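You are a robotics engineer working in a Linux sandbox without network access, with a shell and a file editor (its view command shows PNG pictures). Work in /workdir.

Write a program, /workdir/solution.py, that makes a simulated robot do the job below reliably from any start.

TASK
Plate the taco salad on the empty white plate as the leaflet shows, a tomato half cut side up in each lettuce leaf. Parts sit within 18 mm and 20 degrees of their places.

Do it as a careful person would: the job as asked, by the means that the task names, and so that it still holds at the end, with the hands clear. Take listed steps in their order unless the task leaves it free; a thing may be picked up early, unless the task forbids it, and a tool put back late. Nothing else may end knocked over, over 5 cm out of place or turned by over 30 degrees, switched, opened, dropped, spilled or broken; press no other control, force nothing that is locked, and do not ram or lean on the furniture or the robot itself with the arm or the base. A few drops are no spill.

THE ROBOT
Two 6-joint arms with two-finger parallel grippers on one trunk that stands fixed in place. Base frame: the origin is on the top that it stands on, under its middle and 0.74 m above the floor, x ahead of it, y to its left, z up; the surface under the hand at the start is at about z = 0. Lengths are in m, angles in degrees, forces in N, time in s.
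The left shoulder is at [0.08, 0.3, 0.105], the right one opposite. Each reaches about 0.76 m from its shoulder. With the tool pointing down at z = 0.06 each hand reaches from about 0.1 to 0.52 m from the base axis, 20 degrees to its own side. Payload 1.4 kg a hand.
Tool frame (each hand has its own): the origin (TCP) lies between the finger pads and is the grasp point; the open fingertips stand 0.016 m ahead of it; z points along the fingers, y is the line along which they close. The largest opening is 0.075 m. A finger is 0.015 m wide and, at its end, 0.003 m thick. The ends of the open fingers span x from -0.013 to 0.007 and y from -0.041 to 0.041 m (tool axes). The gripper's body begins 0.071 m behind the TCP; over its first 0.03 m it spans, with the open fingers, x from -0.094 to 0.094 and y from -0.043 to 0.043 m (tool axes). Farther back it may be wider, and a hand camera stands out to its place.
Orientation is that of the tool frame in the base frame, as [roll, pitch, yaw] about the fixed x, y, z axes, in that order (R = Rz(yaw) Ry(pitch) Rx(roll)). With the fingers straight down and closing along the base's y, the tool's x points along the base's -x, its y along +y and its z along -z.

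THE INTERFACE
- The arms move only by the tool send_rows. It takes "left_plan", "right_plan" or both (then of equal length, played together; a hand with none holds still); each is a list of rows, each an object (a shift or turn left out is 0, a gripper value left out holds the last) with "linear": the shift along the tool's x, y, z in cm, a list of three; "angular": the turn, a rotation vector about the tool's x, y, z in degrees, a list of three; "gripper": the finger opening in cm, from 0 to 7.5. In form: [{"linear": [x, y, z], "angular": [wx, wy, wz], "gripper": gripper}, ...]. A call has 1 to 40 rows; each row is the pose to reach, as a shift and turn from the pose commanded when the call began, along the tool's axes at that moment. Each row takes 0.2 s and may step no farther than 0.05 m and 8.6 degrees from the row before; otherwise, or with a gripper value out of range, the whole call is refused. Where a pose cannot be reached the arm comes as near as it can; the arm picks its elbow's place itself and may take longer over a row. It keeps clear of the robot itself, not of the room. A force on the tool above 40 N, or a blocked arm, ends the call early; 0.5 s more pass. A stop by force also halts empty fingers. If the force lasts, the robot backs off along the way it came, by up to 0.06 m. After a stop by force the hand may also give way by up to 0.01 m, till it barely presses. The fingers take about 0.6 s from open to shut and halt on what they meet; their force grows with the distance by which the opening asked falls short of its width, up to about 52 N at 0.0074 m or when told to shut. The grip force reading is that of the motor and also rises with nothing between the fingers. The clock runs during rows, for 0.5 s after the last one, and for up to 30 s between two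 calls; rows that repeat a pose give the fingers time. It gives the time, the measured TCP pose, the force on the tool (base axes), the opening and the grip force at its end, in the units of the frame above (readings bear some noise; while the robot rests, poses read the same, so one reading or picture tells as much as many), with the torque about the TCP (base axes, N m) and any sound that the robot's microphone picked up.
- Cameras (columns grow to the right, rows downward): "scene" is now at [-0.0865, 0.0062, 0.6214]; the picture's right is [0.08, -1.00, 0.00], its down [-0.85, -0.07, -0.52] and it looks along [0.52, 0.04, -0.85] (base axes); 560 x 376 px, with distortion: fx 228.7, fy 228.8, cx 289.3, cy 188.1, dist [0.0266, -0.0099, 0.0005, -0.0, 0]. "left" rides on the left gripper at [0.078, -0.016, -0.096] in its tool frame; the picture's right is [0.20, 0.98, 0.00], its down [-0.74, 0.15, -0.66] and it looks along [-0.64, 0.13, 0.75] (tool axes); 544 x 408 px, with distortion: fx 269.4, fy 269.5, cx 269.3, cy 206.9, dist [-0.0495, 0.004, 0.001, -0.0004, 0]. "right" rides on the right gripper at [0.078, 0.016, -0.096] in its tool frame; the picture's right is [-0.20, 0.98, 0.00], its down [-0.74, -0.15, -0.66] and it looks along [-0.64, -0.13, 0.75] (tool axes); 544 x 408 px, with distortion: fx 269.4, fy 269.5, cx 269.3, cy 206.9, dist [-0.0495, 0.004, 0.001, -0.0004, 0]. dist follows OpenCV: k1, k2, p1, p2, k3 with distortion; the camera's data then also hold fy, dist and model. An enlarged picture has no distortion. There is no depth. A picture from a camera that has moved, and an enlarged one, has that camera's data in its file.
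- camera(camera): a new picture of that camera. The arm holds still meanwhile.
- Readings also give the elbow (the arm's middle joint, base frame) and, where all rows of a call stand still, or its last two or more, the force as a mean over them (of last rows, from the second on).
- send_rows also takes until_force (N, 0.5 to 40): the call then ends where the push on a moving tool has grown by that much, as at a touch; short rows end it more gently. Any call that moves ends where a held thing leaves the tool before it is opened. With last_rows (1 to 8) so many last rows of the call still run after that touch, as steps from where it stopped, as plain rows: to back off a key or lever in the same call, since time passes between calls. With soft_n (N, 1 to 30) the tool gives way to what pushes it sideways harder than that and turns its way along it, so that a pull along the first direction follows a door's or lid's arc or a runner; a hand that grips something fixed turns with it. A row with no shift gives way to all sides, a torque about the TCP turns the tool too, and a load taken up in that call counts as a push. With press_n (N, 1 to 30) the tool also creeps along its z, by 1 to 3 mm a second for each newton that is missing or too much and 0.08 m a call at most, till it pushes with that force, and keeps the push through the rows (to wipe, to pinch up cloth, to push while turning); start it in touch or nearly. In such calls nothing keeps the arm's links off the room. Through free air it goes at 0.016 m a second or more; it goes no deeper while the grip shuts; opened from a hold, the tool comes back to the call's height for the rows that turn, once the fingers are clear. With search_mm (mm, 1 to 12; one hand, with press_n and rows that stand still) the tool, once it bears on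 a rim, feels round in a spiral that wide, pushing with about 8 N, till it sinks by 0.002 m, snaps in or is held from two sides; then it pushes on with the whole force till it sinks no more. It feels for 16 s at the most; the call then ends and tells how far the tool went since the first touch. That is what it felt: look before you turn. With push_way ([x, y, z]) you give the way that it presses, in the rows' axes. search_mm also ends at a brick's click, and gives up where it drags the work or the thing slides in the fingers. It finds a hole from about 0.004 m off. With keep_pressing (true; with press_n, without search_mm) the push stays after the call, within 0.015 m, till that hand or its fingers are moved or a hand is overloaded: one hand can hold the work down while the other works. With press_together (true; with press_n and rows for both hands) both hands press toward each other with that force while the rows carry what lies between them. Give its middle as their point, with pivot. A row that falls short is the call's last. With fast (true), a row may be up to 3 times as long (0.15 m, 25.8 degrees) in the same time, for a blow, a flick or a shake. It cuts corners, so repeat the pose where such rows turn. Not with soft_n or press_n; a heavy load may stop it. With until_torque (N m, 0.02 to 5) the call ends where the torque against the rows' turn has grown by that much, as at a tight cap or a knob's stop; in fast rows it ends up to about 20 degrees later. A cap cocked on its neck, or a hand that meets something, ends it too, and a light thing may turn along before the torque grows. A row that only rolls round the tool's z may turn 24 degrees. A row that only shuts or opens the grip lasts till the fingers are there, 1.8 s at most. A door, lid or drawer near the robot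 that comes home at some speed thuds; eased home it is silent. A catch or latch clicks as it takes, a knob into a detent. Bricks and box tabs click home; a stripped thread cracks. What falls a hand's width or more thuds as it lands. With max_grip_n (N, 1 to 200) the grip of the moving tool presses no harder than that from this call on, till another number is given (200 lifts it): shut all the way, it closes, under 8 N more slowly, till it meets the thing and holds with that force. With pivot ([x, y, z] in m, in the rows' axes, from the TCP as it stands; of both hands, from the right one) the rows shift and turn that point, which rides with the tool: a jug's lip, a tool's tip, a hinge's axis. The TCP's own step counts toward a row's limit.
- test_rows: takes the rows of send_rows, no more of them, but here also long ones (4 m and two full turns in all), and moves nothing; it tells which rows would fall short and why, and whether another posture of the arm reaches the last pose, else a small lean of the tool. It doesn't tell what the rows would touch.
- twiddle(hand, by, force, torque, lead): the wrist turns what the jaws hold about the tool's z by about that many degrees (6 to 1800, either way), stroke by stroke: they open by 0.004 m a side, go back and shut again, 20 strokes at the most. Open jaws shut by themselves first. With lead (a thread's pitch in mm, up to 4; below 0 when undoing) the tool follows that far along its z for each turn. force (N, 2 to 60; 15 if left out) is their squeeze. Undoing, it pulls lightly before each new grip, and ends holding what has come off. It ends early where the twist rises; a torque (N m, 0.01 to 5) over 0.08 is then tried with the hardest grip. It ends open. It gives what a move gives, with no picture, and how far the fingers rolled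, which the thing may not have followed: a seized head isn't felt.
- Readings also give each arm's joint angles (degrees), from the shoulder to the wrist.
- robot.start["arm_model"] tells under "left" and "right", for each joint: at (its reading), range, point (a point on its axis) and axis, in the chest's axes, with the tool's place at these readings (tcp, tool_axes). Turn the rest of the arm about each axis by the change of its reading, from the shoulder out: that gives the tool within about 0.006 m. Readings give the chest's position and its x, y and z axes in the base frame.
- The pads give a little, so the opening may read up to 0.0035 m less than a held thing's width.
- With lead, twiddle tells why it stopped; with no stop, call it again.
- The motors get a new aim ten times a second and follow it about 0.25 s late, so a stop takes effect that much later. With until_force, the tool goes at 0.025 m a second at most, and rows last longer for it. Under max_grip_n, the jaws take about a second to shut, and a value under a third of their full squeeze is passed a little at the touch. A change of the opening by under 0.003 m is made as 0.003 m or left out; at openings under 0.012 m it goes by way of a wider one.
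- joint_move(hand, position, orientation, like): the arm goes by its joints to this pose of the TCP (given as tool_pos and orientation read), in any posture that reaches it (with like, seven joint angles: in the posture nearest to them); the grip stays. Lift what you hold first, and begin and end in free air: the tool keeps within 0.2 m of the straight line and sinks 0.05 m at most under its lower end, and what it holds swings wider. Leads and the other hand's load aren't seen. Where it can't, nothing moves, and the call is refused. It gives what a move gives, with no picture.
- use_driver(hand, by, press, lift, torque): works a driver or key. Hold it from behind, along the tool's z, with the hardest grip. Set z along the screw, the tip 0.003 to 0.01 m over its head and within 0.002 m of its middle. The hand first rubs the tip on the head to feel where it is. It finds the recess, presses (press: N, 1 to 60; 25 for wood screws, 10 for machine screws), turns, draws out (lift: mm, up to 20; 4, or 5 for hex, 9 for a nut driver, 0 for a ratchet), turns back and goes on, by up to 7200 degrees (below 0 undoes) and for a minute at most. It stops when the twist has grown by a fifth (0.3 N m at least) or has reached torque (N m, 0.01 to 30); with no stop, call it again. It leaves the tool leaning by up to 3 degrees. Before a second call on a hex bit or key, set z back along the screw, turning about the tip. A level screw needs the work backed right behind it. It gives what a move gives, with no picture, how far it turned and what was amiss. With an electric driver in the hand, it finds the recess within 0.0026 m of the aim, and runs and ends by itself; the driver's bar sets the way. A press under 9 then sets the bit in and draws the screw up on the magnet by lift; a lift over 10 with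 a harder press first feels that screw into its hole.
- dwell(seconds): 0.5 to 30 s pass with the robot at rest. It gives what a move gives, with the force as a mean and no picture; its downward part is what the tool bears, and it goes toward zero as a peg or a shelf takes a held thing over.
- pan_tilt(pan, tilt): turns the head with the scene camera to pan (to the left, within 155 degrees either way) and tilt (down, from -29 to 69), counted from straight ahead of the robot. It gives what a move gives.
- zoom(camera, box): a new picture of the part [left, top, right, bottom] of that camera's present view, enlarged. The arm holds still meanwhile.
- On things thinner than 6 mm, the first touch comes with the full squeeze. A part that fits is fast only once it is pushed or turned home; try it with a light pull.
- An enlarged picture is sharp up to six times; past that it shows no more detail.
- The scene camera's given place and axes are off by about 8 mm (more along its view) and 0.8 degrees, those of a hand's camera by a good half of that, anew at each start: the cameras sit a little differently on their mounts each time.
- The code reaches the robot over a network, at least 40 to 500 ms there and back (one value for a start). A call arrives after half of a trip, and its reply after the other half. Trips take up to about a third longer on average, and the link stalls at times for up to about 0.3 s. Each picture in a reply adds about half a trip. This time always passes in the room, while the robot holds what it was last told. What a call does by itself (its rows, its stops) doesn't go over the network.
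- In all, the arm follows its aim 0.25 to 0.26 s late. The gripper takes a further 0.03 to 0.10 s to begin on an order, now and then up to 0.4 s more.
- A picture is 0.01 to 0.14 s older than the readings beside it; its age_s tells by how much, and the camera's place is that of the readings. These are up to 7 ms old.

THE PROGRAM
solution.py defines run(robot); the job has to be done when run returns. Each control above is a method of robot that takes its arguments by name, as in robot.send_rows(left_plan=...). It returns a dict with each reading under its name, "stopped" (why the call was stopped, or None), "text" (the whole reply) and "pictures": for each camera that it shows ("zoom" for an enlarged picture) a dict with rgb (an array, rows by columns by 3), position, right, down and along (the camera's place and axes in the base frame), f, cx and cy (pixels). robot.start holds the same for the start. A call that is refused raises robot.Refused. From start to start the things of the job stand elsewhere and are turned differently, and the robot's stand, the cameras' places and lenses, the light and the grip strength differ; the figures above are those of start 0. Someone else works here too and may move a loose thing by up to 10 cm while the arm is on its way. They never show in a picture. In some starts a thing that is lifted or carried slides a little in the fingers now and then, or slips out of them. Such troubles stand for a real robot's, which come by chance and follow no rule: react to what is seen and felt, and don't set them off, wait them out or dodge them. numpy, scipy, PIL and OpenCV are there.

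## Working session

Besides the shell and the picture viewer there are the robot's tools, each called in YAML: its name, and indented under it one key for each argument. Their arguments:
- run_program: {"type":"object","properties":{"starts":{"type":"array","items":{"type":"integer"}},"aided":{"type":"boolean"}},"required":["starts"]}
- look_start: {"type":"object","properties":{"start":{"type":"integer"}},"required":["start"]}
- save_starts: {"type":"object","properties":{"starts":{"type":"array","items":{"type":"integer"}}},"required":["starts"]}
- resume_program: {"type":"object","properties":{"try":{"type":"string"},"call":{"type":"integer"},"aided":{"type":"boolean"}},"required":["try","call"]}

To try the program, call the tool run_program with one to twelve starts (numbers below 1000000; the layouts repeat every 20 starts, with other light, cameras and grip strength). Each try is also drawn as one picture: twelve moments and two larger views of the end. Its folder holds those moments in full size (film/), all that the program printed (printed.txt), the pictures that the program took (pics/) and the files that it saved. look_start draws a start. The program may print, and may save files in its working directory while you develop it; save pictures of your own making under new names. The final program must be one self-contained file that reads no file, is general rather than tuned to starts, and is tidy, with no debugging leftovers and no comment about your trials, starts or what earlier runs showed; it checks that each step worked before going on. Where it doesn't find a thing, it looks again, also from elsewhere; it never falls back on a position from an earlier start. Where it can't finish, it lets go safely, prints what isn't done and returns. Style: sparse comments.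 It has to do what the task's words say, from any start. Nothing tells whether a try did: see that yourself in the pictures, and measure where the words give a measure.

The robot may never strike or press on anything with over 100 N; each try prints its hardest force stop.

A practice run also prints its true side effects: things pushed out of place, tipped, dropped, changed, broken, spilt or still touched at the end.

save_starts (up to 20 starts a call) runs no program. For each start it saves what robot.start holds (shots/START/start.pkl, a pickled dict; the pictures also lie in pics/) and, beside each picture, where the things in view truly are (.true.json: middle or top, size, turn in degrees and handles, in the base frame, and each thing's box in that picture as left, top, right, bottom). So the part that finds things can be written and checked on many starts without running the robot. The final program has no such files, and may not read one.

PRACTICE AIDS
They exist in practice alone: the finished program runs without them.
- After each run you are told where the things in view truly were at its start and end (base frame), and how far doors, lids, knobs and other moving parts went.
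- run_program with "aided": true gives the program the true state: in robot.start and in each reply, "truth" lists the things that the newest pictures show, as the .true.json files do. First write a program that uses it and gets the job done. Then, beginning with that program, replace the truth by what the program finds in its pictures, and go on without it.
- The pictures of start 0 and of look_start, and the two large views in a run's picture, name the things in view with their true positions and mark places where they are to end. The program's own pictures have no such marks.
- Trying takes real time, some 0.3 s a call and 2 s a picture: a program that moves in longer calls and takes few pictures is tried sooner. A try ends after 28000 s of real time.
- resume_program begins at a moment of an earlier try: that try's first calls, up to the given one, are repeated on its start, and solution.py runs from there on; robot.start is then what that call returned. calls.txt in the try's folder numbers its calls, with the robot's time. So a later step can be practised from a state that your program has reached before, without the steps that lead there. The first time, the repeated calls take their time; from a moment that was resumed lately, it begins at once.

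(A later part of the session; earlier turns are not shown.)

```bash
cd /workdir; cat src/a_base.py src/b_arm.py
```

```text
"""Plates the taco salad as the leaflet shows."""
import contextlib

import cv2
import numpy as np
from scipy.ndimage import map_coordinates
from scipy.optimize import least_squares
from scipy.spatial.transform import Rotation

DEG = np.pi / 180
UP = np.array([0.0, 0.0, 1.0])
DOWN = np.diag([-1.0, 1.0, -1.0])


# ---------------------------------------------------------------- geometry

def rot(vector):
    vector = np.asarray(vector, float)
    if vector.ndim == 1:
        return cv2.Rodrigues(vector)[0]
    return Rotation.from_rotvec(vector).as_matrix()


def rotvec(matrix):
    return Rotation.from_matrix(matrix).as_rotvec()


def rot_z(angle):
    return rot(np.multiply.outer(angle, UP))


def pose(R=None, p=(0.0, 0.0, 0.0)):
    R, p = np.eye(3) if R is None else R, np.asarray(p, float)
    T = np.zeros(np.broadcast_shapes(R.shape[:-2], p.shape[:-1]) + (4, 4))
    T[..., :3, :3], T[..., :3, 3], T[..., 3, 3] = R, p, 1.0
    return T


def inv(T):
    return np.linalg.inv(T)


def apply(T, points):
    moved = points @ T[..., :3, :3].swapaxes(-1, -2)
    return moved + (T[:3, 3] if T.ndim == 2 else T[..., None, :3, 3])


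def shifted(T, by):
    return pose(p=by) @ T


def nudged(T, x):
    """T shifted by x[:3] and turned about its own origin by x[3:6], both in base axes."""
    return pose(rot(x[..., 3:6]) @ T[:3, :3], T[:3, 3] + x[..., :3])


def wrap(angle, period=2 * np.pi):
    return (angle + period / 2) % period - period / 2


def heading(angle):
    return np.stack([np.cos(angle), np.sin(angle), np.zeros_like(angle)], -1)


def swing(axis):
    """The shortest turn that takes the vertical to this axis."""
    across = np.cross(UP, axis)
    size = np.linalg.norm(across, axis=-1, keepdims=True)
    return across / np.maximum(size, 1e-9) * np.arctan2(size, axis[..., 2:])


def tilt_of(T):
    return np.arccos(np.clip(T[..., 2, 2], -1, 1))


def yaw_of(T):
    R = rot(-swing(T[:3, 2])) @ T[:3, :3]
    return np.arctan2(R[1, 0], R[0, 0])


def levelled(T):
    return pose(rot_z(yaw_of(T)), T[:3, 3])


def turn_from(T, poses):
    return 0.0 if T is None else np.linalg.norm(rotvec(poses[..., :3, :3] @ T[:3, :3].T), axis=-1)


def gap(a, b):
    """The distance between two poses, seen from above."""
    return np.linalg.norm(a[:2, 3] - b[:2, 3])


def ring(a, z, b=None, count=48):
    t = np.linspace(0, 2 * np.pi, count, endpoint=False)
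    return np.stack([a * np.cos(t), (a if b is None else b) * np.sin(t), np.full(count, z)], 1)


class View:
    """A picture with its camera's lens and pose."""

    def __init__(self, picture, white=None):
        self.rgb, self.white = picture['rgb'], white
        self.size = np.array(self.rgb.shape[1::-1])
        self.focal = np.array([picture['f'], picture.get('fy', picture['f'])])
        self.centre = np.array([picture['cx'], picture['cy']])
        self.dist = np.array(picture.get('dist', np.zeros(5)), float)
        axes = np.array([picture['right'], picture['down'], picture['along']]).T
        self.given = self.T = pose(rot(rotvec(axes)), picture['position'])
        self.blocked = np.zeros(self.rgb.shape[:2], bool)

    def flat(self, points, T=None):
        """Base-frame points on the camera's image plane at unit depth."""
        T = self.T if T is None else T
        local = (points - T[:3, 3]) @ T[:3, :3]
        return local[..., :2] / np.maximum(local[..., 2:], 0.01)

    def project(self, points, T=None):
        xy = self.flat(points, T)
        x, y = xy[..., 0], xy[..., 1]
        r2 = np.minimum(x * x + y * y, 2.5)
        k1, k2, p1, p2, k3 = self.dist
        radial = 1 + r2 * (k1 + r2 * (k2 + r2 * k3))
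        bent = np.stack([x * radial + 2 * p1 * x * y + p2 * (r2 + 2 * x * x),
                         y * radial + 2 * p2 * x * y + p1 * (r2 + 2 * y * y)], -1)
        return bent * self.focal + self.centre

    def unbend(self, pixels):
        xy = (np.asarray(pixels, float).reshape(-1, 1, 2) - self.centre) / self.focal
        return cv2.undistortPoints(xy, np.eye(3), self.dist)[:, 0]

    def rays(self, pixels):
        xy = self.unbend(pixels)
        return np.c_[xy, np.ones(len(xy))] @ self.T[:3, :3].T

    def on_level(self, pixels, z):
        rays = self.rays(pixels)
        return self.T[:3, 3] + rays * (z - self.T[2, 3]) / np.minimum(rays[:, 2:], -0.02)

    def box(self, points):
        pixels = self.project(points)
        low = np.clip(pixels.min(0), 0, self.size - 40)
        return [int(edge) for edge in (*low, *np.clip(pixels.max(0), low + 40, self.size))]

    def cover(self, points):
        """The pixels that the convex hull of these points covers."""
        mask = np.zeros(self.rgb.shape[:2], np.uint8)
        pixels = np.clip(self.project(points), -8000, 8000).round().astype(np.int32)
        return cv2.fillConvexPoly(mask, cv2.convexHull(pixels), 1).astype(bool)


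# -------------------------------------------------------------- kinematics

class Chain:
    """Forward and closed-form inverse kinematics of one arm."""

    USED = [0, 1, 3, 4, 5, 6]
    SQUARE = np.array([0, 0, 90, 90, 90, 0]) * DEG

    def __init__(self, start, side):
        model = start['arm_model'][side]
        chest = pose(np.array(start['chest axes']).T, start['chest position'])
        self.at = np.radians(model['at'])[self.USED]
        self.limits = np.radians(model['range'])[self.USED]
        self.points = apply(chest, np.array(model['point'])[self.USED])
        axes = np.array(model['axis'])[self.USED] @ chest[:3, :3].T
        self.axes = axes / np.linalg.norm(axes, axis=1, keepdims=True)
        self.tool = chest @ pose(rot(rotvec(np.array(model['tool_axes']).T)), model['tcp'])

        links = self.links(self.SQUARE)
        points = np.array([apply(T, p) for T, p in zip(links, self.points)])
        axes = np.array([T[:3, :3] @ a for T, a in zip(links, self.axes)])
        self.signs = np.sign(axes.sum(1))
        self.base = points[0] * [1, 1, 0]
        wrist = np.array([points[5, 0], points[5, 1], points[4, 2]])
        self.wrist = apply(inv(links[-1] @ self.tool), wrist)
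        plane = [complex(p[0] - self.base[0], p[2]) for p in (*points[1:4], wrist)]
        self.shoulder, (self.upper, self.fore, self.last) = plane[0], np.diff(plane)

    def links(self, q):
        T, result = np.eye(4), []
        for R, p in zip(rot(self.axes * (q - self.at)[:, None]), self.points):
            T = T @ pose(R, p - R @ p)
            result.append(T)
        return result

    def forward(self, q):
        return self.links(q)[-1] @ self.tool

    def azimuth(self, T):
        w = T[..., :3, :3] @ self.wrist + T[..., :3, 3] - self.base
        return np.arctan2(w[..., 1], w[..., 0])

    def inverse(self, T):
        w = T[..., :3, :3] @ self.wrist + T[..., :3, 3] - self.base
        azimuth = np.arctan2(w[..., 1], w[..., 0])
        R = rot_z(-azimuth) @ T[..., :3, :3] @ DOWN
        pitch = np.arctan2(R[..., 0, 2], R[..., 2, 2])
        sway = -np.arcsin(np.clip(R[..., 1, 2], -1, 1))
        roll = np.arctan2(R[..., 1, 0], R[..., 1, 1])
        span = np.hypot(w[..., 0], w[..., 1]) + 1j * w[..., 2] - self.last * np.exp(-1j * pitch) - self.shoulder
        a, b = abs(self.upper), abs(self.fore)
        bend = np.arccos(np.clip((abs(span) ** 2 - a * a - b * b) / (2 * a * b), -1, 1))
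        lift = np.angle(self.upper * (a + b * np.exp(-1j * bend)) / span)
        elbow = bend - np.angle(self.upper / self.fore)
        turns = np.stack([azimuth, lift, elbow, pitch - lift - elbow, sway, roll], -1)
        return self.SQUARE + self.signs * turns

    def margin(self, q):
        return np.minimum(q - self.limits[:, 0], self.limits[:, 1] - q).min(-1)


# -------------------------------------------------------------------- arms

class Trouble(Exception):
    pass


def finger_points(opening, side):
    sections = [(0.016, -0.008, 0.006, 0.003), (0.006, -0.014, 0.007, 0.0042), (-0.004, -0.02, 0.007, 0.0054),
                (-0.016, -0.027, 0.008, 0.007), (-0.026, -0.033, 0.009, 0.0105), (-0.036, -0.039, 0.01, 0.014),
                (-0.047, -0.045, 0.011, 0.018), (-0.06, -0.052, 0.014, 0.023)]
    return np.array([[x, side * (opening / 2 + out), z] for z, back, front, thick in sections
                     for x, out in ((back, 0), (back, thick), ((back + front) / 2, thick), (front, thick), (front, 0))])


RAIL = np.array([[x, y, -0.071] for x in np.linspace(-0.09, 0.016, 5) for y in (-0.06, 0, 0.06)])
BODY = np.vstack([RAIL] + [[[x, y, z] for y in (-0.032, 0, 0.032)]
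                           for x, z in ((0.066, -0.08), (0.1, -0.1), (-0.125, -0.15), (-0.16, -0.15))])


def rows_for(poses, shift, turn):
    """How many rows of this length each step between these poses takes."""
    steps = inv(poses[:-1]) @ poses[1:]
    return np.maximum(np.linalg.norm(steps[:, :3, 3], axis=1) / shift, turn_from(np.eye(4), steps) / turn)


class Head:
    """The scene camera."""

    def __init__(self, robot):
        self.robot, self.seat, self.white, self.view = robot, np.eye(4), None, None

    def look(self):
        self.view = View(self.robot.camera(camera='scene')['pictures']['scene'], self.white)
        self.view.T = self.view.given @ self.seat
        return self.view

    def zoom(self, points):
        view = View(self.robot.zoom(camera='scene', box=self.view.box(points))['pictures']['zoom'], self.white)
        view.T = self.view.given @ self.seat @ inv(self.view.given) @ view.given
        return view


class Arm:
    """One arm. Poses given to it and read from it are true ones, by its calibration."""

    def __init__(self, robot, side):
        self.robot, self.side = robot, side
        self.chain = Chain(robot.start, side)
        self.outward = np.sign(self.chain.base[1])
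        self.offsets, self.errors = np.zeros(6), []
        self.take(robot.start)
        self.aim = self.read
        self.lens = View(robot.start['pictures'][side])
        self.mount = self.lens.T = inv(self.read) @ self.lens.given
        self.seat, self.white = np.eye(4), None
        self.reserve = 4 * DEG
        self.parked = False

    def take(self, reply):
        R = Rotation.from_euler('xyz', reply[self.side + '_orientation'], degrees=True).as_matrix()
        self.read = pose(R, reply[self.side + '_tool_pos'])
        self.width, self.squeeze = reply[self.side + '_gripper_width'], reply[self.side + '_grasp_force']
        self.reply = reply  #D

    def true_pose(self, read, offsets):
        q = self.chain.inverse(read)
        return self.chain.forward(q + offsets) @ inv(self.chain.forward(q)) @ read

    def error_at(self, T):
        """What the calibration is off by here, going by the errors seen nearby."""
        return sum((np.multiply.outer(np.exp(-((T[..., :2, 3] - spot) ** 2).sum(-1) / 0.2 ** 2), error)
                    for spot, error in self.errors), np.zeros(3))

    def correct(self, error):
        """Notes that the hand is this far from where it was reckoned."""
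        self.errors.append((self.true_pose(self.read, self.offsets)[:2, 3], error))

    def reckon(self, read):
        T = self.true_pose(read, self.offsets)
        return shifted(T, self.error_at(T))

    @property
    def tool(self):
        return self.reckon(self.read)

    def settle(self):
        """Waits till the arm has stopped swaying."""
        for _ in range(5):
            before = self.read
            self.take(self.robot.dwell(seconds=0.5))
            if np.linalg.norm((self.read - before)[:3, 3]) < 0.0015:
                return

    def look(self, points=None):
        """A view from the hand, enlarged on these points if any are given."""
        self.settle()
        if points is None:
            picture = self.robot.camera(camera=self.side)['pictures'][self.side]
        else:
            box = self.lens.box(apply(inv(self.tool @ self.seat), points))
            picture = self.robot.zoom(camera=self.side, box=box)['pictures']['zoom']
        view = View(picture, self.white)
        view.T = self.tool @ self.seat @ inv(self.read) @ view.given
        if self.white is not None:
            own = view.cover(apply(self.tool, RAIL))
            for side in (-1, 1):
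                own |= view.cover(apply(self.tool, finger_points(self.width, side)))
            dark = (blurred(view.rgb, 0.8) / self.white).max(2) < 0.3
            view.blocked = grown(grown(own, view.focal[0] / 40) & dark, view.focal[0] / 130)
        return view

    def slack(self, T):
        """How far the wrist and the elbow, and how far all joints, stay from their limits. A straight arm sways."""
        q = self.chain.inverse(shifted(T, -self.error_at(T)))
        stretch = np.minimum(self.chain.limits[3, 1] - np.maximum(q[..., 3], q[..., 3] - self.offsets[3] - DEG),
                             (q[..., 2] - 20 * DEG) / 3) - self.reserve
        rest = np.minimum(self.chain.margin(q), self.chain.margin(q - self.offsets)) - 3 * DEG
        return stretch, np.minimum(stretch, rest)

    def leaned(self, T):
        """The poses T, leaned outward just as far as the wrist needs to reach them."""
        result = T.reshape(-1, 4, 4).copy()
        for _ in range(110):
            short = self.slack(result)[0] < 0
            if not short.any():
                break
            axis = heading(self.chain.azimuth(result[short]) - np.pi / 2)
            result[short, :3, :3] = rot(axis * DEG / 2) @ result[short, :3, :3]
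        return result.reshape(T.shape)

    def between(self, A, B):
        """Close-set poses from A to B, along a line that keeps off the arm's foot."""
        t = np.linspace(0, 1, 60)
        ends = []
        for T in (A, B):
            x, y, z = T[:3, 3] - self.chain.base
            local = pose(rot_z(-np.arctan2(y, x)) @ T[:3, :3] @ DOWN)
            ends.append(np.r_[np.arctan2(y, x), np.hypot(x, y), z, yaw_of(local), swing(local[:3, 2])])
        (a0, r0, z0), (a1, r1, z1) = ends[0][:3], ends[1][:3]
        mix = ends[0] + np.outer(t, ends[1] - ends[0])
        sweep = np.clip(abs(a1 - a0), 1e-4, 3.0)
        radius = r0 * r1 * np.sin(sweep) / (r0 * np.sin(t * sweep) + r1 * np.sin((1 - t) * sweep))
        radius = np.maximum(radius, min(r0, r1, 0.26))
        R = rot_z(mix[:, 0]) @ rot(mix[:, 4:]) @ rot_z(mix[:, 3]) @ DOWN
        return pose(R, self.chain.base + heading(mix[:, 0]) * radius[:, None] + np.outer(mix[:, 2], UP))

    def rows(self, poses):
        return [{'linear': (T[:3, 3] * 100).tolist(), 'angular': np.degrees(rotvec(T[:3, :3])).tolist()}
                for T in inv(self.aim) @ np.array(poses)]

    def send(self, poses, grip=None, **options):
        """Plays these poses, given as the motors read them. Tells whether all were played."""
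        for first in range(0, len(poses), 40):
            rows = self.rows(poses[first:first + 40])
            if grip is not None:
                rows = [dict(row, gripper=float(np.clip(grip * 100, 0, 7.5))) for row in rows]
            reply = self.robot.send_rows(**{self.side + '_plan': rows}, **options)
            self.take(reply)
            if reply['stopped'] or 'out of reach' in reply['text']:
                log('  SHORT', [line for line in reply['text'].split('\n') if 'out of reach' in line])  #D
                self.aim = self.read
                return False
            self.aim = poses[first + len(rows) - 1]
        return True

    def trace(self, goals):
        """Close-set poses through these goals, and the joints' readings at them."""
        starts = (self.reckon(self.aim), *goals)
        path = self.leaned(np.concatenate([self.between(A, B) for A, B in zip(starts, goals)]))
        error = self.error_at(shifted(path, -self.error_at(path)))
        return path, self.chain.inverse(shifted(path, -error)) - self.offsets

    def reaches(self, *goals):
        """Whether the arm gets through these poses without meeting the robot."""
        q = self.trace(goals)[1]
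        rows = self.rows([self.chain.forward(row) for row in q[np.linspace(0, len(q) - 1, 36).astype(int)]])
        return 'fall short' not in self.robot.test_rows(**{self.side + '_plan': rows})['text']

    def move(self, *goals, speed=0.2, grip=None):
        """Goes through these poses with a soft start and stop. Tells whether it got there."""
        path, q = self.trace(goals)
        elbow = np.abs(np.diff(q[:, 2])) / np.sin(q[1:, 2].clip(0.3, np.pi / 2)) / (0.8 * speed)
        along = np.r_[0, np.cumsum(np.maximum(rows_for(path, 0.2 * speed, 7.5 * DEG), elbow) + 1e-9)]
        self.parked = False
        for count in range(int(along[-1]) + 3, 2 * int(along[-1]) + 20):
            pace = np.minimum(1, np.minimum(0.4 * (np.arange(count) + 1), 0.25 * (count - np.arange(count))))
            marks = np.cumsum(pace) / pace.sum() * along[-1]
            joints = np.stack([np.interp(marks, along, joint) for joint in q.T], 1)
            poses = np.array([self.aim] + [self.chain.forward(row) for row in joints])
            if rows_for(poses, 0.049, 8.4 * DEG).max() < 1:
                break
        return self.send(poses[1:], grip)

    def approach(self, goal, back):
        """Comes slowly onto the goal, taking out the error that shows at a stop shortly before it."""
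        near = shifted(goal, back)
        if not self.move(near, speed=0.1):
            return False
        self.settle()
        miss = self.tool[:3, 3] - near[:3, 3]
        log('  miss', miss * 1e3, np.degrees(rotvec(self.tool[:3, :3] @ near[:3, :3].T)), level=2)  #D
        if turn_from(near, self.tool) > 8 * DEG:
            self.reserve += 2 * DEG
            return False
        if np.linalg.norm(miss) > 0.018 or not self.move(shifted(goal, -miss), speed=0.04):
            return False
        rest = self.tool[:3, 3] - goal[:3, 3]
        log('  at', rest * 1e3, self.reply[self.side + '_contact_force'], self.reply['stopped'], level=2)  #D
        if np.abs(rest).max() > 0.0025:
            self.move(shifted(goal, -miss - np.clip(rest, -0.004, 0.004)), speed=0.04)
            log('  miss', miss * 1e3, rest * 1e3, 'then', (self.tool[:3, 3] - goal[:3, 3]) * 1e3)  #D
        return True

    def grip(self, opening):
        self.send([self.aim], opening)

    def pinch(self, width, force):
        """Closes in the gripper's least steps till it feels a thing this wide. Longer steps overshoot and dent food."""
        if self.width > width + 0.01:
            self.grip(width + 0.0062)
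        for _ in range(9):
            if self.squeeze < force and self.width > width - 0.008:
                self.grip(self.width - 0.0024)
                log('  step', self.width, self.squeeze, level=2)  #D
        return self.squeeze >= force and self.width < width + 0.004

    def folded(self, azimuth, radius=0.17):
        """A pose over the table with the hand turned sideways, so that it stands out least."""
        return pose(rot_z(azimuth - self.outward * np.pi / 2) @ DOWN,
                    self.chain.base + radius * heading(azimuth) + 0.15 * UP)
```

```bash
cd /workdir; cat src/f_plan.py
```

```text
# ---------------------------------------------------------------- planning

# The leaflet's steps: each part with its bearing from the plate's middle, counted from the far side.
STEPS = [[('bowl', None)],
         [('leaf', 0), ('leaf', 68), ('leaf', -68)],
         [('tomato', 0), ('tomato', 68), ('tomato', -68)],
         [('sour cream', -156), ('salsa', 156)],
         [('lime', 115), ('lime', -115)]]
CIRCLE = 0.091
FACING = {'bowl': -90 * DEG, 'leaf': 90 * DEG, 'lime': -90 * DEG}
PERIOD = {'bowl': 45 * DEG, 'leaf': 180 * DEG, 'lime': 360 * DEG}
FOOTPRINT = {'bowl': (0.059, 0.059), 'leaf': (0.0425, 0.023), 'lime': (0.023, 0.014), 'tomato': (0.0155, 0.0155),
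             'salsa': (0.0225, 0.0225), 'sour cream': (0.0225, 0.0225)}
WIDTH = {'bowl': 0.006, 'leaf': 0.046, 'lime': 0.042, 'tomato': 0.031, 'salsa': 0.045, 'sour cream': 0.045}
# The least squeeze that holds each part, in N. The brittle bowl is not squeezed: its wall jams between the fingers.
SQUEEZE = {'leaf': 1.6, 'lime': 2.0, 'tomato': 1.4, 'salsa': 3.5, 'sour cream': 3.5}
# How far a part may lean when it is set down, in degrees.
LEAN = {'bowl': 0, 'leaf': 12, 'lime': 8, 'tomato': 28, 'salsa': 3, 'sour cream': 3}
HAND_BALLS = np.array([[0, 0, 0, 0.025], [-0.004, 0, -0.06, 0.068], [0.071, 0, -0.1, 0.036], [-0.045, 0, -0.092, 0.081]])
NEVER = 1e3


def grasps(kind):
    """Tool poses in the part's frame, by style and spin; those of one style differ by the part's symmetry."""
    def grasp(spin, roll, pitch, point, depth):
        R = rot_z(spin * DEG) @ rot([roll * DEG, 0, 0]) @ rot([0, pitch * DEG, 0]) @ DOWN
        return pose(R, point + R @ [0.002, 0, depth - 0.016])

    pitches = (-30, -20, -10, 0, 10, 20, 30)
    if kind == 'bowl':
        return np.array([[grasp(valley + side * 90, side * roll, pitch, heading(valley * DEG) * 0.0485 + 0.019 * UP, 0.008)]
                         for valley in np.arange(22.5, 360, 45) for side in (-1, 1)
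                         for roll in (10, 20, 28) for pitch in pitches])
    if kind == 'lime':
        return np.array([[grasp(spin, roll, pitch, np.array([0, -0.0045, -0.004]), 0.004)]
                         for spin in (-90, 90) for roll in (-5, 0, 5) for pitch in (-55, -45, *pitches, 45, 55)])
    if kind == 'leaf':
        return np.array([[grasp(spin, roll, pitch, 0.01 * UP, 0.013) for spin in (0, 180)]
                         for roll in (-8, 0, 8) for pitch in pitches])
    if kind == 'tomato':
        return np.array([[grasp(spin, roll, pitch, 0.007 * UP, 0.0095) for spin in range(0, 360, 15)]
                         for roll in (-10, 0, 10) for pitch in (-50, -40, *pitches, 40, 50)])
    return np.array([[grasp(spin, roll, pitch, 0.005 * UP, 0.011) for spin in range(0, 360, 15)]
                     for roll in (-4, 0, 4) for pitch in pitches])


GRASPS = {kind: grasps(kind) for kind in STOCK}


class Planner:
    """Chooses grasps and set-down poses that the arms reach with room to spare."""

    def __init__(self, table, arms):
        self.table, self.arms = table, arms
        self.failed = []

    def avoid(self, arm, tool, cost):
        self.failed.append((arm, tool, cost))

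    def body_room(self, tools):
        """Roughly how far the hand stays from the head's post and the arms' feet."""
        balls, rooms = apply(tools, HAND_BALLS[:, :3]), []
        for start, way, radius in [(np.zeros(3), np.array([-0.16, 0, 0.6]), 0.03),
                                   *((arm.chain.base, 0.098 * UP, 0.062) for arm in self.arms)]:
            share = np.clip((balls - start) @ way / (way @ way), 0, 1)
            rooms.append(np.linalg.norm(balls - start - share[..., None] * way, axis=-1) - radius - HAND_BALLS[:, 3])
        return np.min(rooms, (0, -1))

    def wall_room(self, tools):
        """How far the hand stays from the wall behind the leaflet."""
        ahead = apply(inv(self.table.leaflet) @ tools, np.array([[-0.048, 0, -0.16], [0.0, 0, -0.06]]))[..., 0]
        return SHEET[2, 0] - 0.115 - ahead.max(-1)

    def way(self, arm, goal):
        """Poses that lead high over the table to this one, with the arm drawn in if the wall may be near."""
        stops = [shifted(T, UP * max(0, 0.125 - T[2, 3])) for T in (arm.tool, goal)]
        if self.table.leaflet is None or self.wall_room(arm.between(*stops)).min() < 0.01:
            stops[1:1] = [arm.folded(np.arctan2(*(T[:3, 3] - arm.chain.base)[1::-1])) for T in stops]
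        return [*stops, goal]

    def clearance(self, points, part, around):
        """How far these sets of points stay from all but this part; around is the pose that it has or gets."""
        table = self.table
        x, y, z = np.moveaxis(apply(inv(table.leaflet), points), -1, 0)
        least = np.maximum(0.48 * z - 0.88 * x - 0.012, np.abs(y) - 0.22)
        out = np.linalg.norm(points[..., :2] - table.plate[:2], axis=-1)
        least = np.minimum(least, np.maximum(np.abs(out - 0.142) - 0.004, z - 0.022))
        for other in table.parts:
            if other is not part and gap(other.T, around) < 0.26:
                a, b = FOOTPRINT[other.kind]
                x, y, _ = np.moveaxis((points - other.T[:3, 3]) @ rot_z(yaw_of(other.T)), -1, 0)
                size = np.hypot(x / a, y / b) + 1e-6
                aside = (size - 1) * size / (np.hypot(x / a ** 2, y / b ** 2) + 1e-6)
                if part and part.kind == 'tomato' and holds(other, around):
                    aside = np.abs(aside) - 0.002
                least = np.minimum(least, np.maximum(aside, z - other.points[:, 2].max()))
        return least.min(-1)

    def hand_room(self, tools, opening, part, around):
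        points = np.vstack([finger_points(opening, -1), finger_points(opening, 1), BODY])
        points = apply(tools, np.vstack([points, points[:80:2] - 0.025 * UP]))
        return np.minimum(self.clearance(points, part, around), points[:, 80:80 + len(BODY), 2].min(1) - 0.015)

    def costs(self, arm, tools, extra, opening, part, around, level, wanted):
        """The cost of each tool pose, from its reach, its tilt and the room round the hand."""
        slack = arm.slack(tools)[1]
        tips = apply(tools, np.array([[x, side * opening / 2, 0.016] for x in (-0.006, 0.005) for side in (-1, 1)]))
        cost = (extra + (np.arccos(-tools[:, 2, 2].clip(-1, 1)) / (22 * DEG)) ** 2 + NEVER * (slack < 0)
                + np.maximum(0, 1 - slack / (6 * DEG)) ** 2
                + (np.maximum(0, 0.012 - np.minimum(self.body_room(tools), self.wall_room(tools))) / 0.007) ** 2
                + (np.maximum(0, level + 0.003 - tips[..., 2].min(1)) / 0.002) ** 2)
        order = np.argsort(cost)
        cost[order[600:]] += NEVER
        order = order[cost[order] < NEVER]
        if len(order):
            room = self.hand_room(tools[order], opening, part, around)
            cost[order] += (np.maximum(0, wanted - room) / 0.0025) ** 2
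        return cost

    def set_down(self, arm, part, grasp, target, free, keep=None):
        """The cheapest way to stand the part on the target with this grasp: its cost and the tool's pose."""
        kind, width, lean = part.kind, WIDTH[part.kind], LEAN[part.kind]
        period = 15 * DEG if free or kind not in PERIOD else PERIOD[kind]
        spins = wrap(np.arange(round(2 * np.pi / period)) * period)
        leans = np.vstack([[0, 0, 0], *(ring(lean * DEG * share, 0, count=8) for share in (0.5, 1) if lean)])
        nudges = np.zeros((1, 3))
        if kind in ('leaf', 'lime') and not free:
            nudges = np.vstack([nudges, ring(0.0035, 0, count=8)]) @ target[:3, :3].T
        level = apply(target, SHAPES[kind])[:, 2].min()
        poses = resting(kind, pose(rot(leans) @ (target[:3, :3] @ rot_z(spins))[:, None], target[:3, 3]), level)
        poses = shifted(poses[:, :, None], nudges)
        extra = ({'bowl': 1.5, 'lime': 1.0}.get(kind, 0) * np.sqrt(np.abs(spins))[:, None, None] * (2 if kind == 'bowl' else 1)
                 + 1.5 * (np.linalg.norm(leans, axis=1)[:, None] / (max(lean, 1) * DEG)) ** 2
                 + 0.7 * nudges.any(1)).ravel()
        tools = poses.reshape(-1, 4, 4) @ grasp
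        cost = self.costs(arm, tools, extra + turn_from(keep, tools), width + 0.007, part, target, level, 0.005)
        return cost.min(), tools[cost.argmin()]

    def transfer(self, arm, part, target, free=False, keep=None):
        """The cheapest way for this arm to bring the part to the target: its cost and the tool's pose at the pick."""
        styles = GRASPS[part.kind]
        tools = (part.T @ styles).reshape(-1, 4, 4)
        extra = turn_from(keep, tools) + sum(cost * np.exp(-(turn_from(T, tools) / 0.35) ** 2)
                                             for which, T, cost in self.failed if which is arm and gap(T, part.T) < 0.07)
        if part.kind == 'bowl':
            lean = np.abs((styles[:, 0, :3, 1] @ UP)) / DEG
            extra = extra + 1.0 * (styles[:, 0, 0, 3] > 0) + ((lean - 10) / 10) ** 2
        picks = self.costs(arm, tools, extra, WIDTH[part.kind] + 0.011, part, part.T,
                           part.points[:, 2].min(), 0.006).reshape(styles.shape[:2])
        best = (NEVER, None)
        for style in np.argsort(picks.min(1)):
            if picks[style].min() < best[0]:
                grasp = styles[style, picks[style].argmin()]
                cost = picks[style].min() + self.set_down(arm, part, grasp, target, free)[0]
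                if cost < best[0]:
                    best = (cost, part.T @ grasp)
        return best

    def halfway(self, part, target):
        """A free spot that both arms reach, before the plate or on it."""
        table = self.table
        grid = np.array([[x, y, 0.0] for x in np.arange(-0.3, 0.11, 0.015) for y in np.arange(-0.15, 0.151, 0.015)])
        size, out = max(FOOTPRINT[part.kind]), np.linalg.norm(grid, axis=1)
        keep = (out < 0.125 - min(FOOTPRINT[part.kind]) - 0.005) | (out > 0.15 + size) & (grid[:, 0] < 0)
        spots, on_plate = apply(table.layout, grid[keep]), out[keep] < 0.13
        room = np.array([min([gap(other.T, pose(p=spot)) - max(FOOTPRINT[other.kind]) for other in table.parts
                              if other is not part] + [np.linalg.norm(spot) - 0.08]) for spot in spots])
        far = np.max([np.abs(np.linalg.norm(spots - arm.chain.base, axis=1) - 0.32) for arm in self.arms], 0)
        cost = (far / 0.08) ** 2 + (np.maximum(0, size + 0.03 - room) / 0.015) ** 2 + 1.0 * on_plate
        best = cost.argmin()
        return resting(part.kind, pose(target[:3, :3], spots[best]), FLOOR * on_plate[best])

    def route(self, arm, part, start, end):
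        """Poses that carry the part low, and round the bowl, from above one tool pose to above another."""
        grasp = inv(part.T) @ start
        stops = [start, end]
        for bowl in (other for other in self.table.parts if other.kind == 'bowl' and other is not part):
            direct = arm.between(start, end)
            if np.linalg.norm(direct[:, :2, 3] - bowl.T[:2, 3], axis=1).min() < 0.08:
                ways = np.array([start[:2, 3], end[:2, 3], arm.chain.base[:2]]) - bowl.T[:2, 3]
                way = [1, 1, 0.2] @ (ways / np.linalg.norm(ways, axis=1, keepdims=True))
                stops.insert(1, pose(direct[40, :3, :3], bowl.T[:3, 3] + 0.13 * np.r_[way / np.linalg.norm(way), 0]))
        shape = apply(inv(grasp), SHAPES[part.kind][::4])
        for height in (0.042, 0.057, 0.08):
            raised = [shifted(T, UP * (height - apply(T, shape)[:, 2].min())) for T in stops]
            path = arm.leaned(np.concatenate([arm.between(A, B)[2::3] for A, B in zip(raised, raised[1:])]))
            if all(min(self.clearance(apply(T, shape), part, T), self.hand_room(T[None], arm.width, part, T)[0]) > 0.007
                   for T in shifted(path, -0.011 * UP)):
                break
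        return raised
```

```bash
cd /workdir; cat src/g_main.py
```

```text
# ----------------------------------------------------------------- the job

MOST_TRIES = 5


def name_of(place):
    kind, bearing = place
    return kind if bearing is None else f'{kind} at {bearing} degrees'


class Cook:
    def __init__(self, robot):
        self.robot = robot
        self.head = Head(robot)
        self.arms = [Arm(robot, side) for side in ('left', 'right')]
        self.table = Table(self.head)
        self.planner = Planner(self.table, self.arms)
        self.tries = {place: 0 for step in STEPS for place in step}
        self.passed = set()

    def park(self):
        """Swings the arms aside, out of the head's sight and out of each other's way."""
        for arm in self.arms:
            for _ in range(3):
                if not arm.parked:
                    arm.parked = arm.move(*self.planner.way(arm, arm.folded(arm.outward * 110 * DEG, 0.28)), grip=0.075)
                if not arm.parked:
                    front = arm.folded(-arm.outward * 0.7, 0.25)
                    arm.move(shifted(arm.tool, 0.3 * (front - arm.tool)[:3, 3] * [1, 1, 0]), speed=0.08)
            if not arm.parked:
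                raise Trouble(f'the {arm.side} arm is blocked')

    def find_setting(self):
        """Finds the plate and the leaflet."""
        table = self.table
        for pan, tilt in ((8, 54), (-20, 50), (35, 50), (8, 40)):
            self.robot.pan_tilt(pan=pan, tilt=tilt)
            view = self.head.look()
            table.plate = find_plate(view)
            table.leaflet = None if table.plate is None else find_leaflet(view, table.plate)
            if table.leaflet is not None:
                self.head.white = plate_colour(view, table.plate)
                return
        raise Trouble('the plate or the leaflet was not found')

    def view_plate(self, arm):
        """Views of the plate from the hand and from the head, taken while the plate stood still."""
        table = self.table
        for _ in range(4):
            x, y, _ = table.plate - arm.chain.base
            shots = []
            for roll, back, height in ((-1.2, 0.07, 0.1), (0.0, 0.08, 0.11), (1.2, 0.07, 0.1), (0.3, 0.075, 0.075)):
                yaw = np.arctan2(y, x) + roll * arm.outward
                tool = pose(rot_z(yaw) @ DOWN, table.plate - back * heading(yaw) + height * UP)
                arm.move(*(self.planner.way(arm, tool) if arm.parked else [tool]))
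                shots.append((arm.look(), arm.read))
            self.park()
            moved = table.follow_plate(self.head.look())
            overview = self.head.zoom(ring(0.17, 0.02) + table.plate)
            if max(moved, table.follow_plate(overview)) < 0.008:
                arm.white = np.mean([plate_colour(view, table.plate) for view, _ in shots], 0)
                return arm, shots, overview
        raise Trouble('the plate does not stand still')

    def prepare(self):
        table = self.table
        self.park()
        self.find_setting()
        calibrate(self.head, [self.view_plate(arm) for arm in self.arms])
        table.follow_plate(self.head.look())
        found = find_leaflet(self.head.view, table.plate)
        table.leaflet = table.leaflet if found is None else found
        table.facing = table_direction(self.head.view, yaw_of(table.leaflet))
        log('facing', table.facing / DEG, round(yaw_of(table.leaflet) / DEG, 1), 'plate', table.plate * 1e3)  #D

    def search_by_hand(self, kind):
        """Looks over the table from the hands, for a part that the head doesn't see."""
        table, planner = self.table, self.planner
        for arm in self.arms:
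            side = arm.outward
            to_plate = arm.chain.azimuth(pose(DOWN, table.plate))
            for azimuth, out in ((to_plate, 0.42), (to_plate, 0.2), (-1.2 * side, 0.2), (-0.3 * side, 0.25),
                                 (-0.2 * side, 0.42), (0.3 * side, 0.4), (0.4 * side, 0.2), (1.1 * side, 0.2)):
                tool = arm.leaned(pose(rot_z(azimuth) @ DOWN, arm.chain.base + out * heading(azimuth) + 0.13 * UP))
                room = min(planner.hand_room(tool[None], 0.075, None, tool)[0], planner.wall_room(tool))
                if kind in table.missing() and room > 0.02:
                    arm.move(*planner.way(arm, tool))
                    table.detect([Matcher(arm.look(), tool[:3, 3] * [1, 1, 0])])
            self.park()

    def target(self, place):
        """The pose that the leaflet shows for this place; a tomato's is the middle of the leaf that lies there."""
        kind, bearing = place
        angle = (bearing or 0) * DEG
        out = 0 if bearing is None else CIRCLE
        T = self.table.layout @ pose(rot_z(angle + FACING.get(kind, 0)), out * heading(angle))
        leaf = self.occupant(('leaf', bearing), 1.5) if kind == 'tomato' else None
        if leaf:
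            return resting(kind, pose(T[:3, :3], leaf.T[:3, 3]), FLOOR + LEAF_FLOOR)
        return resting(kind, T, FLOOR)

    def fault(self, part, place):
        """How far the part is from this place, as a share of what is allowed."""
        target = self.target(place)
        turn = wrap(yaw_of(part.T) - yaw_of(target), PERIOD[part.kind]) if part.kind in ('leaf', 'lime') else 0.0
        return max(gap(part.T, target) / 0.018, abs(turn) / (20 * DEG), tilt_of(part.T) / (32 * DEG))

    def occupant(self, place, leeway=None):
        leeway = leeway or (0.82 if place in self.passed or self.tries[place] > 1.9 else 0.62)
        return next((part for part in self.table.parts
                     if part.kind == place[0] and self.fault(part, place) < leeway), None)

    def open_places(self):
        """The places still to be filled in the first step that has any."""
        self.passed |= {place for place in self.tries if self.occupant(place)}
        for step in STEPS:
            places = [place for place in step if not self.occupant(place) and self.tries[place] < MOST_TRIES]
            if places:
                return places
        return []

    def choose(self, places):
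        """The next move: the place, the part, the arm, and the spot to stop at if it can't go straight there."""
        table, transfer = self.table, self.planner.transfer
        settled = [self.occupant(place, None if tries < MOST_TRIES else 2) for place, tries in self.tries.items()]
        pairs = [(place, part, self.target(place)) for place in places for part in table.parts
                 if part.kind == place[0] and part not in settled]
        pairs = ([pair for pair in pairs if gap(pair[1].T, pair[2]) < 0.04]
                 or [pair for pair in pairs if table.on_plate(pair[1].T)] or pairs)
        options = [(transfer(arm, part, target)[0] + 8 * gap(part.T, target), place, part, arm, None)
                   for place, part, target in pairs for arm in self.arms]
        direct = min((option[0] for option in options), default=0)
        for part, (place, _, target) in {pair[1]: pair for pair in pairs}.items():
            if direct > (NEVER if part.stops else 6) and part.stops < 4:
                spot = self.planner.halfway(part, target)
                options += [(transfer(arm, part, spot, True)[0] + 4.5 + 8 * gap(part.T, target), place, part, arm, spot)
                            for arm in self.arms]
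        log('options', [(round(o[0], 1), o[1][1], o[3].side[0], o[4] is not None) for o in sorted(options, key=lambda o: o[0])[:2]])  #D
        return min(options, key=lambda option: option[0])[1:] if options else None

    def grasp_in_reach(self, arm, part, target, free, keep):
        """The cheapest tool pose on the part at which the arm stays clear of the robot."""
        for _ in range(12):
            cost, tool = self.planner.transfer(arm, part, target, free, keep)
            if cost > 80:
                break
            if self.planner.body_room(tool) > 0.04 or arm.reaches(*self.way_above(arm, tool), tool):
                return tool
            log('  refused', round(cost, 1), round(self.planner.body_room(tool) * 1e3))  #D
            self.planner.avoid(arm, tool, 100)
        raise Trouble(f'no grasp on the {part.kind} is in reach')

    def way_above(self, arm, tool):
        above = shifted(tool, 0.06 * UP)
        if arm.parked:
            return self.planner.way(arm, above)
        return [shifted(arm.tool, 0.02 * UP), shifted(above, 0.02 * UP), above]

    def hover(self, arm, part, tool):
        """Looks at the part from above this tool pose, and corrects the hand's reckoning by it."""
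        if not arm.move(*self.way_above(arm, tool)):
            self.planner.avoid(arm, tool, 20)
            raise Trouble(f'the hand did not get above the {part.kind}')
        before = part.T
        matcher = Matcher(arm.look(part.surroundings(0.04)), part.T[:3, 3])
        seen = self.table.track(matcher, part, 0.012, close=True)
        log('  hover', part.kind, seen, part.verdict, 'shift', (part.T - before)[:3, 3] * 1e3, 'z', round(part.points[:, 2].min() * 1e3, 1), 'tilt', round(tilt_of(part.T) / DEG), truth_of(part))  #D
        keep_view('hover', matcher.view, part, before, arm)  #D
        if seen is False or seen is None and not self.table.on_plate(part.T):
            self.planner.avoid(arm, tool, 3)
            raise Trouble(f'the {part.kind} is not where it was')
        error = (before - part.T)[:3, 3] * [1, 1, 0]
        arm.correct(error)
        part.T = shifted(part.T, error)

    def plan_pick(self, arm, part, target, free):
        """The tool's pose and opening for the grasp, checked by the hand's camera."""
        tool = self.grasp_in_reach(arm, part, target, free, None)
        for _ in range(3):
            self.hover(arm, part, tool)
            planned, tool = tool, self.grasp_in_reach(arm, part, target, free, tool)
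            if gap(tool, arm.tool) < 0.035 and turn_from(planned, tool) < 25 * DEG:
                width = WIDTH[part.kind]
                room = self.planner.hand_room(tool[None], width + 0.011, part, part.T)[0]
                return tool, width + (0.0092 if room < 0.004 else 2 * min(room + 0.002, 0.011))
        raise Trouble(f'the {part.kind} does not show clearly')

    def pick(self, arm, part, tool, opening):
        arm.move(shifted(tool, -0.04 * tool[:3, 2]), grip=opening, speed=0.1)
        held = arm.approach(tool, -0.02 * tool[:3, 2]) and holding(arm, part)
        log('  shut', held, arm.width, arm.squeeze, 'tilt', slant(tool), 'opening', round(opening * 1e3), 'elbow', round(arm.chain.inverse(tool)[2] / DEG))  #D
        if not held:
            self.planner.avoid(arm, tool, 3)
            raise Trouble(f'the fingers missed the {part.kind}')

    def in_hand(self, arm, part, grasp, view):
        """The grasp as the hand's camera shows it. Its distance from the camera is taken as known."""
        expected = arm.tool @ inv(grasp)
        matcher = Matcher(view, expected[:3, 3])
        sight = (expected - view.T)[:3, 3] / np.linalg.norm((expected - view.T)[:3, 3])
        loose = 0.12 if part.kind in PERIOD else 0.03

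        def cost(poses):
            slid = (poses - expected)[:, :3, 3]
            return (matcher.misfit(part.kind, poses) + (slid @ sight / 0.006) ** 2
                    + 0.02 * np.log1p((slid ** 2).sum(1) / 0.003 ** 2) + 0.03 * (turn_from(expected, poses) / loose) ** 2)

        T = search(cost, expected, np.repeat([0.004, loose], 3))
        verdict = matcher.verdict(part.kind, T)
        log('  in hand', round(verdict, 2), arm.tool[:3, :3].T @ (T - expected)[:3, 3] * 1e3, np.degrees(arm.tool[:3, :3].T @ rotvec(T[:3, :3] @ expected[:3, :3].T)), arm.width, truth_of(Part(part.kind, T)))  #D
        keep_view('hand', view, Part(part.kind, T), expected, arm)  #D
        return inv(T) @ arm.tool if verdict < 1.1 else grasp

    def carry(self, arm, part, end):
        """Brings the part to above this tool pose."""
        grasp = inv(part.T) @ arm.tool
        for speed in (0.15, 0.06):
            arrived = arm.move(*self.planner.route(arm, part, arm.tool, end), speed=speed)
            part.T = arm.tool @ inv(grasp)
            if not holding(arm, part):
                raise Trouble(f'the {part.kind} slipped')
            if arrived:
                return
        raise Trouble(f'the arm was stopped with the {part.kind}')

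    def align(self, arm, view):
        """Corrects the hand's reckoning and its view by the plate's rim. Tells whether the rim is where it should be."""
        plate = self.table.plate
        ahead = (PLATE_RIM + plate)[(PLATE_RIM + plate - view.T[:3, 3]) @ view.T[:3, 2] > 0.04]
        due = np.isfinite(sample(woodiness(view), view.project(ahead))).sum() if len(ahead) else 0
        fits = [match_rim(view, plate, arm.tool[:3, 3], *settings)
                for settings in (((0.004, 0.012), (14, 7, 3)), ((0.008, 0.015), (30, 14, 7, 3)))]
        counts = [len(edges[0]) for edges, _ in fits]
        best = int(counts[1] > 1.2 * counts[0])
        error = fits[best][1][:3]
        log('  rim', counts, due, error * 1e3)  #D
        if counts[best] > max(18, 0.35 * due) and np.linalg.norm(error) < 0.03:
            arm.correct(error)
            view.T = shifted(view.T, error)
            return True
        return due < 30

    def put(self, arm, part, target, free):
        grasp, tool = inv(part.T) @ arm.tool, None
        for _ in range(4):
            planned, (cost, tool) = tool, self.planner.set_down(arm, part, grasp, target, free, tool)
            log('  set down', round(cost, 1), 'tilt', slant(tool), 'lean', round(tilt_of(tool @ inv(grasp)) / DEG), 'off', ((tool @ inv(grasp)) - target)[:3, 3] * 1e3, 'elbow', round(arm.chain.inverse(tool)[2] / DEG), level=1 if planned is not None else 2)  #D
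            if cost > 80:
                raise Trouble(f'there is no way to set the {part.kind} down')
            if planned is not None and gap(tool, arm.tool) < 0.025 and turn_from(planned, tool) < 20 * DEG:
                break
            self.carry(arm, part, tool)
            view = arm.look()
            grasp = self.in_hand(arm, part, grasp, view)
            found = self.align(arm, view)
            part.T = arm.tool @ inv(grasp)
            if not found and not free:
                raise Trouble('the plate is not where it was')
        self.lower(arm, part, shifted(tool, 0.001 * UP))
        part.T = resting(part.kind, levelled(part.T), apply(target, SHAPES[part.kind])[:, 2].min())
        self.let_go(arm)
        arm.move(shifted(arm.tool, 0.025 * UP), grip=0.075)
        view = arm.look()
        if self.align(arm, view):
            self.table.track(Matcher(view, part.T[:3, 3]), part, 0.005, close=True)
        log('  put', part.verdict, (part.T - target)[:3, 3] * 1e3, 'yaw', round(wrap(yaw_of(part.T) - yaw_of(target), np.pi) / DEG), 'tilt', round(tilt_of(part.T) / DEG), truth_of(part))  #D
        keep_view('put', view, part, target, arm)  #D

    def lower(self, arm, part, tool):
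        """Comes down with the part onto this tool pose."""
        grasp = inv(part.T) @ arm.tool
        arm.move(shifted(tool, UP * (arm.tool[2, 3] - tool[2, 3])), speed=0.1)
        if not arm.approach(tool, 0.014 * UP) and holding(arm, part) and arm.tool[2, 3] > tool[2, 3] + 0.006:
            arm.approach(tool, 0.014 * UP)
        part.T = arm.tool @ inv(grasp)
        if holding(arm, part) and arm.tool[2, 3] > tool[2, 3] + 0.012:
            raise Trouble(f'the {part.kind} did not come down')

    def let_go(self, arm):
        arm.grip(min(max(arm.width + 0.009, 0.016), 0.075))
        back = shifted(arm.tool, -0.025 * arm.tool[:3, 2])
        arm.move(back, shifted(back, 0.025 * UP), speed=0.08)

    def put_back(self, arm, part, start):
        """Returns a part that is still held to where it was taken from."""
        try:
            if holding(arm, part):
                self.carry(arm, part, start)
                self.lower(arm, part, shifted(start, 0.001 * UP))
        except Trouble as trouble:
            print(trouble)

    def bring(self, place, part, arm, spot):
        """Moves the part to its place, or to this spot on the way."""
        table, free = self.table, spot is not None
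        target = spot if free else self.target(place)
        tool, opening = self.plan_pick(arm, part, target, free)
        if self.occupant(place) is part:
            return
        self.tries[place] += 0 if free else 0.6
        riders = [(other, inv(part.T) @ other.T) for other in table.parts
                  if other.kind == 'tomato' and holds(part, other.T)]
        start = None
        try:
            self.pick(arm, part, tool, opening)
            start = arm.tool
            for rider, _ in riders:
                table.parts.remove(rider)
            self.put(arm, part, target, free)
        except (Trouble, self.robot.Refused):
            if start is not None:
                self.put_back(arm, part, start)
            self.let_go(arm)
            raise
        finally:
            for rider, seat in riders * (start is not None):
                rider.T = part.T @ seat
                table.parts.append(rider)

    def work(self):
        self.prepare()
        for _ in range(50):
            self.park()
            self.table.survey()
            report(self)  #D
            places = self.open_places()
            if not places:
                return
            choice = self.choose(places)
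            if choice is None:
                self.tries[places[0]] += 2
                self.search_by_hand(places[0][0])
                continue
            place, part, arm, spot = choice
            self.tries[place] += 0.4 if spot is None else 0.2
            part.stops += spot is not None
            try:
                self.bring(*choice)
            except (Trouble, self.robot.Refused) as trouble:
                print(f'{trouble}; looking again')
                arm.errors.clear()


def holding(arm, part):
    """Closes the fingers on the part if they aren't yet. Tells whether they have it."""
    width = WIDTH[part.kind]
    if part.kind in SQUEEZE:
        return arm.pinch(width, SQUEEZE[part.kind])
    for opening in (width + 0.007, width):
        if arm.width > opening + 0.003:
            arm.grip(opening)
    return arm.width < width + 0.004


def run(robot):
    robot = Spy(robot)  #D
    cook = Cook(robot)
    atexit.register(final, cook)  #D
    try:
        cook.work()
        undone = [name_of(place) for place in cook.tries if not cook.occupant(place, 1)]
        print('Not done: ' + ', '.join(undone) if undone else 'The taco salad is plated.')
    except (Trouble, robot.Refused) as trouble:
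        print(f'The salad is not plated: {trouble}')
    with contextlib.suppress(Trouble, robot.Refused):
        cook.park()
    final(cook)  #D
```

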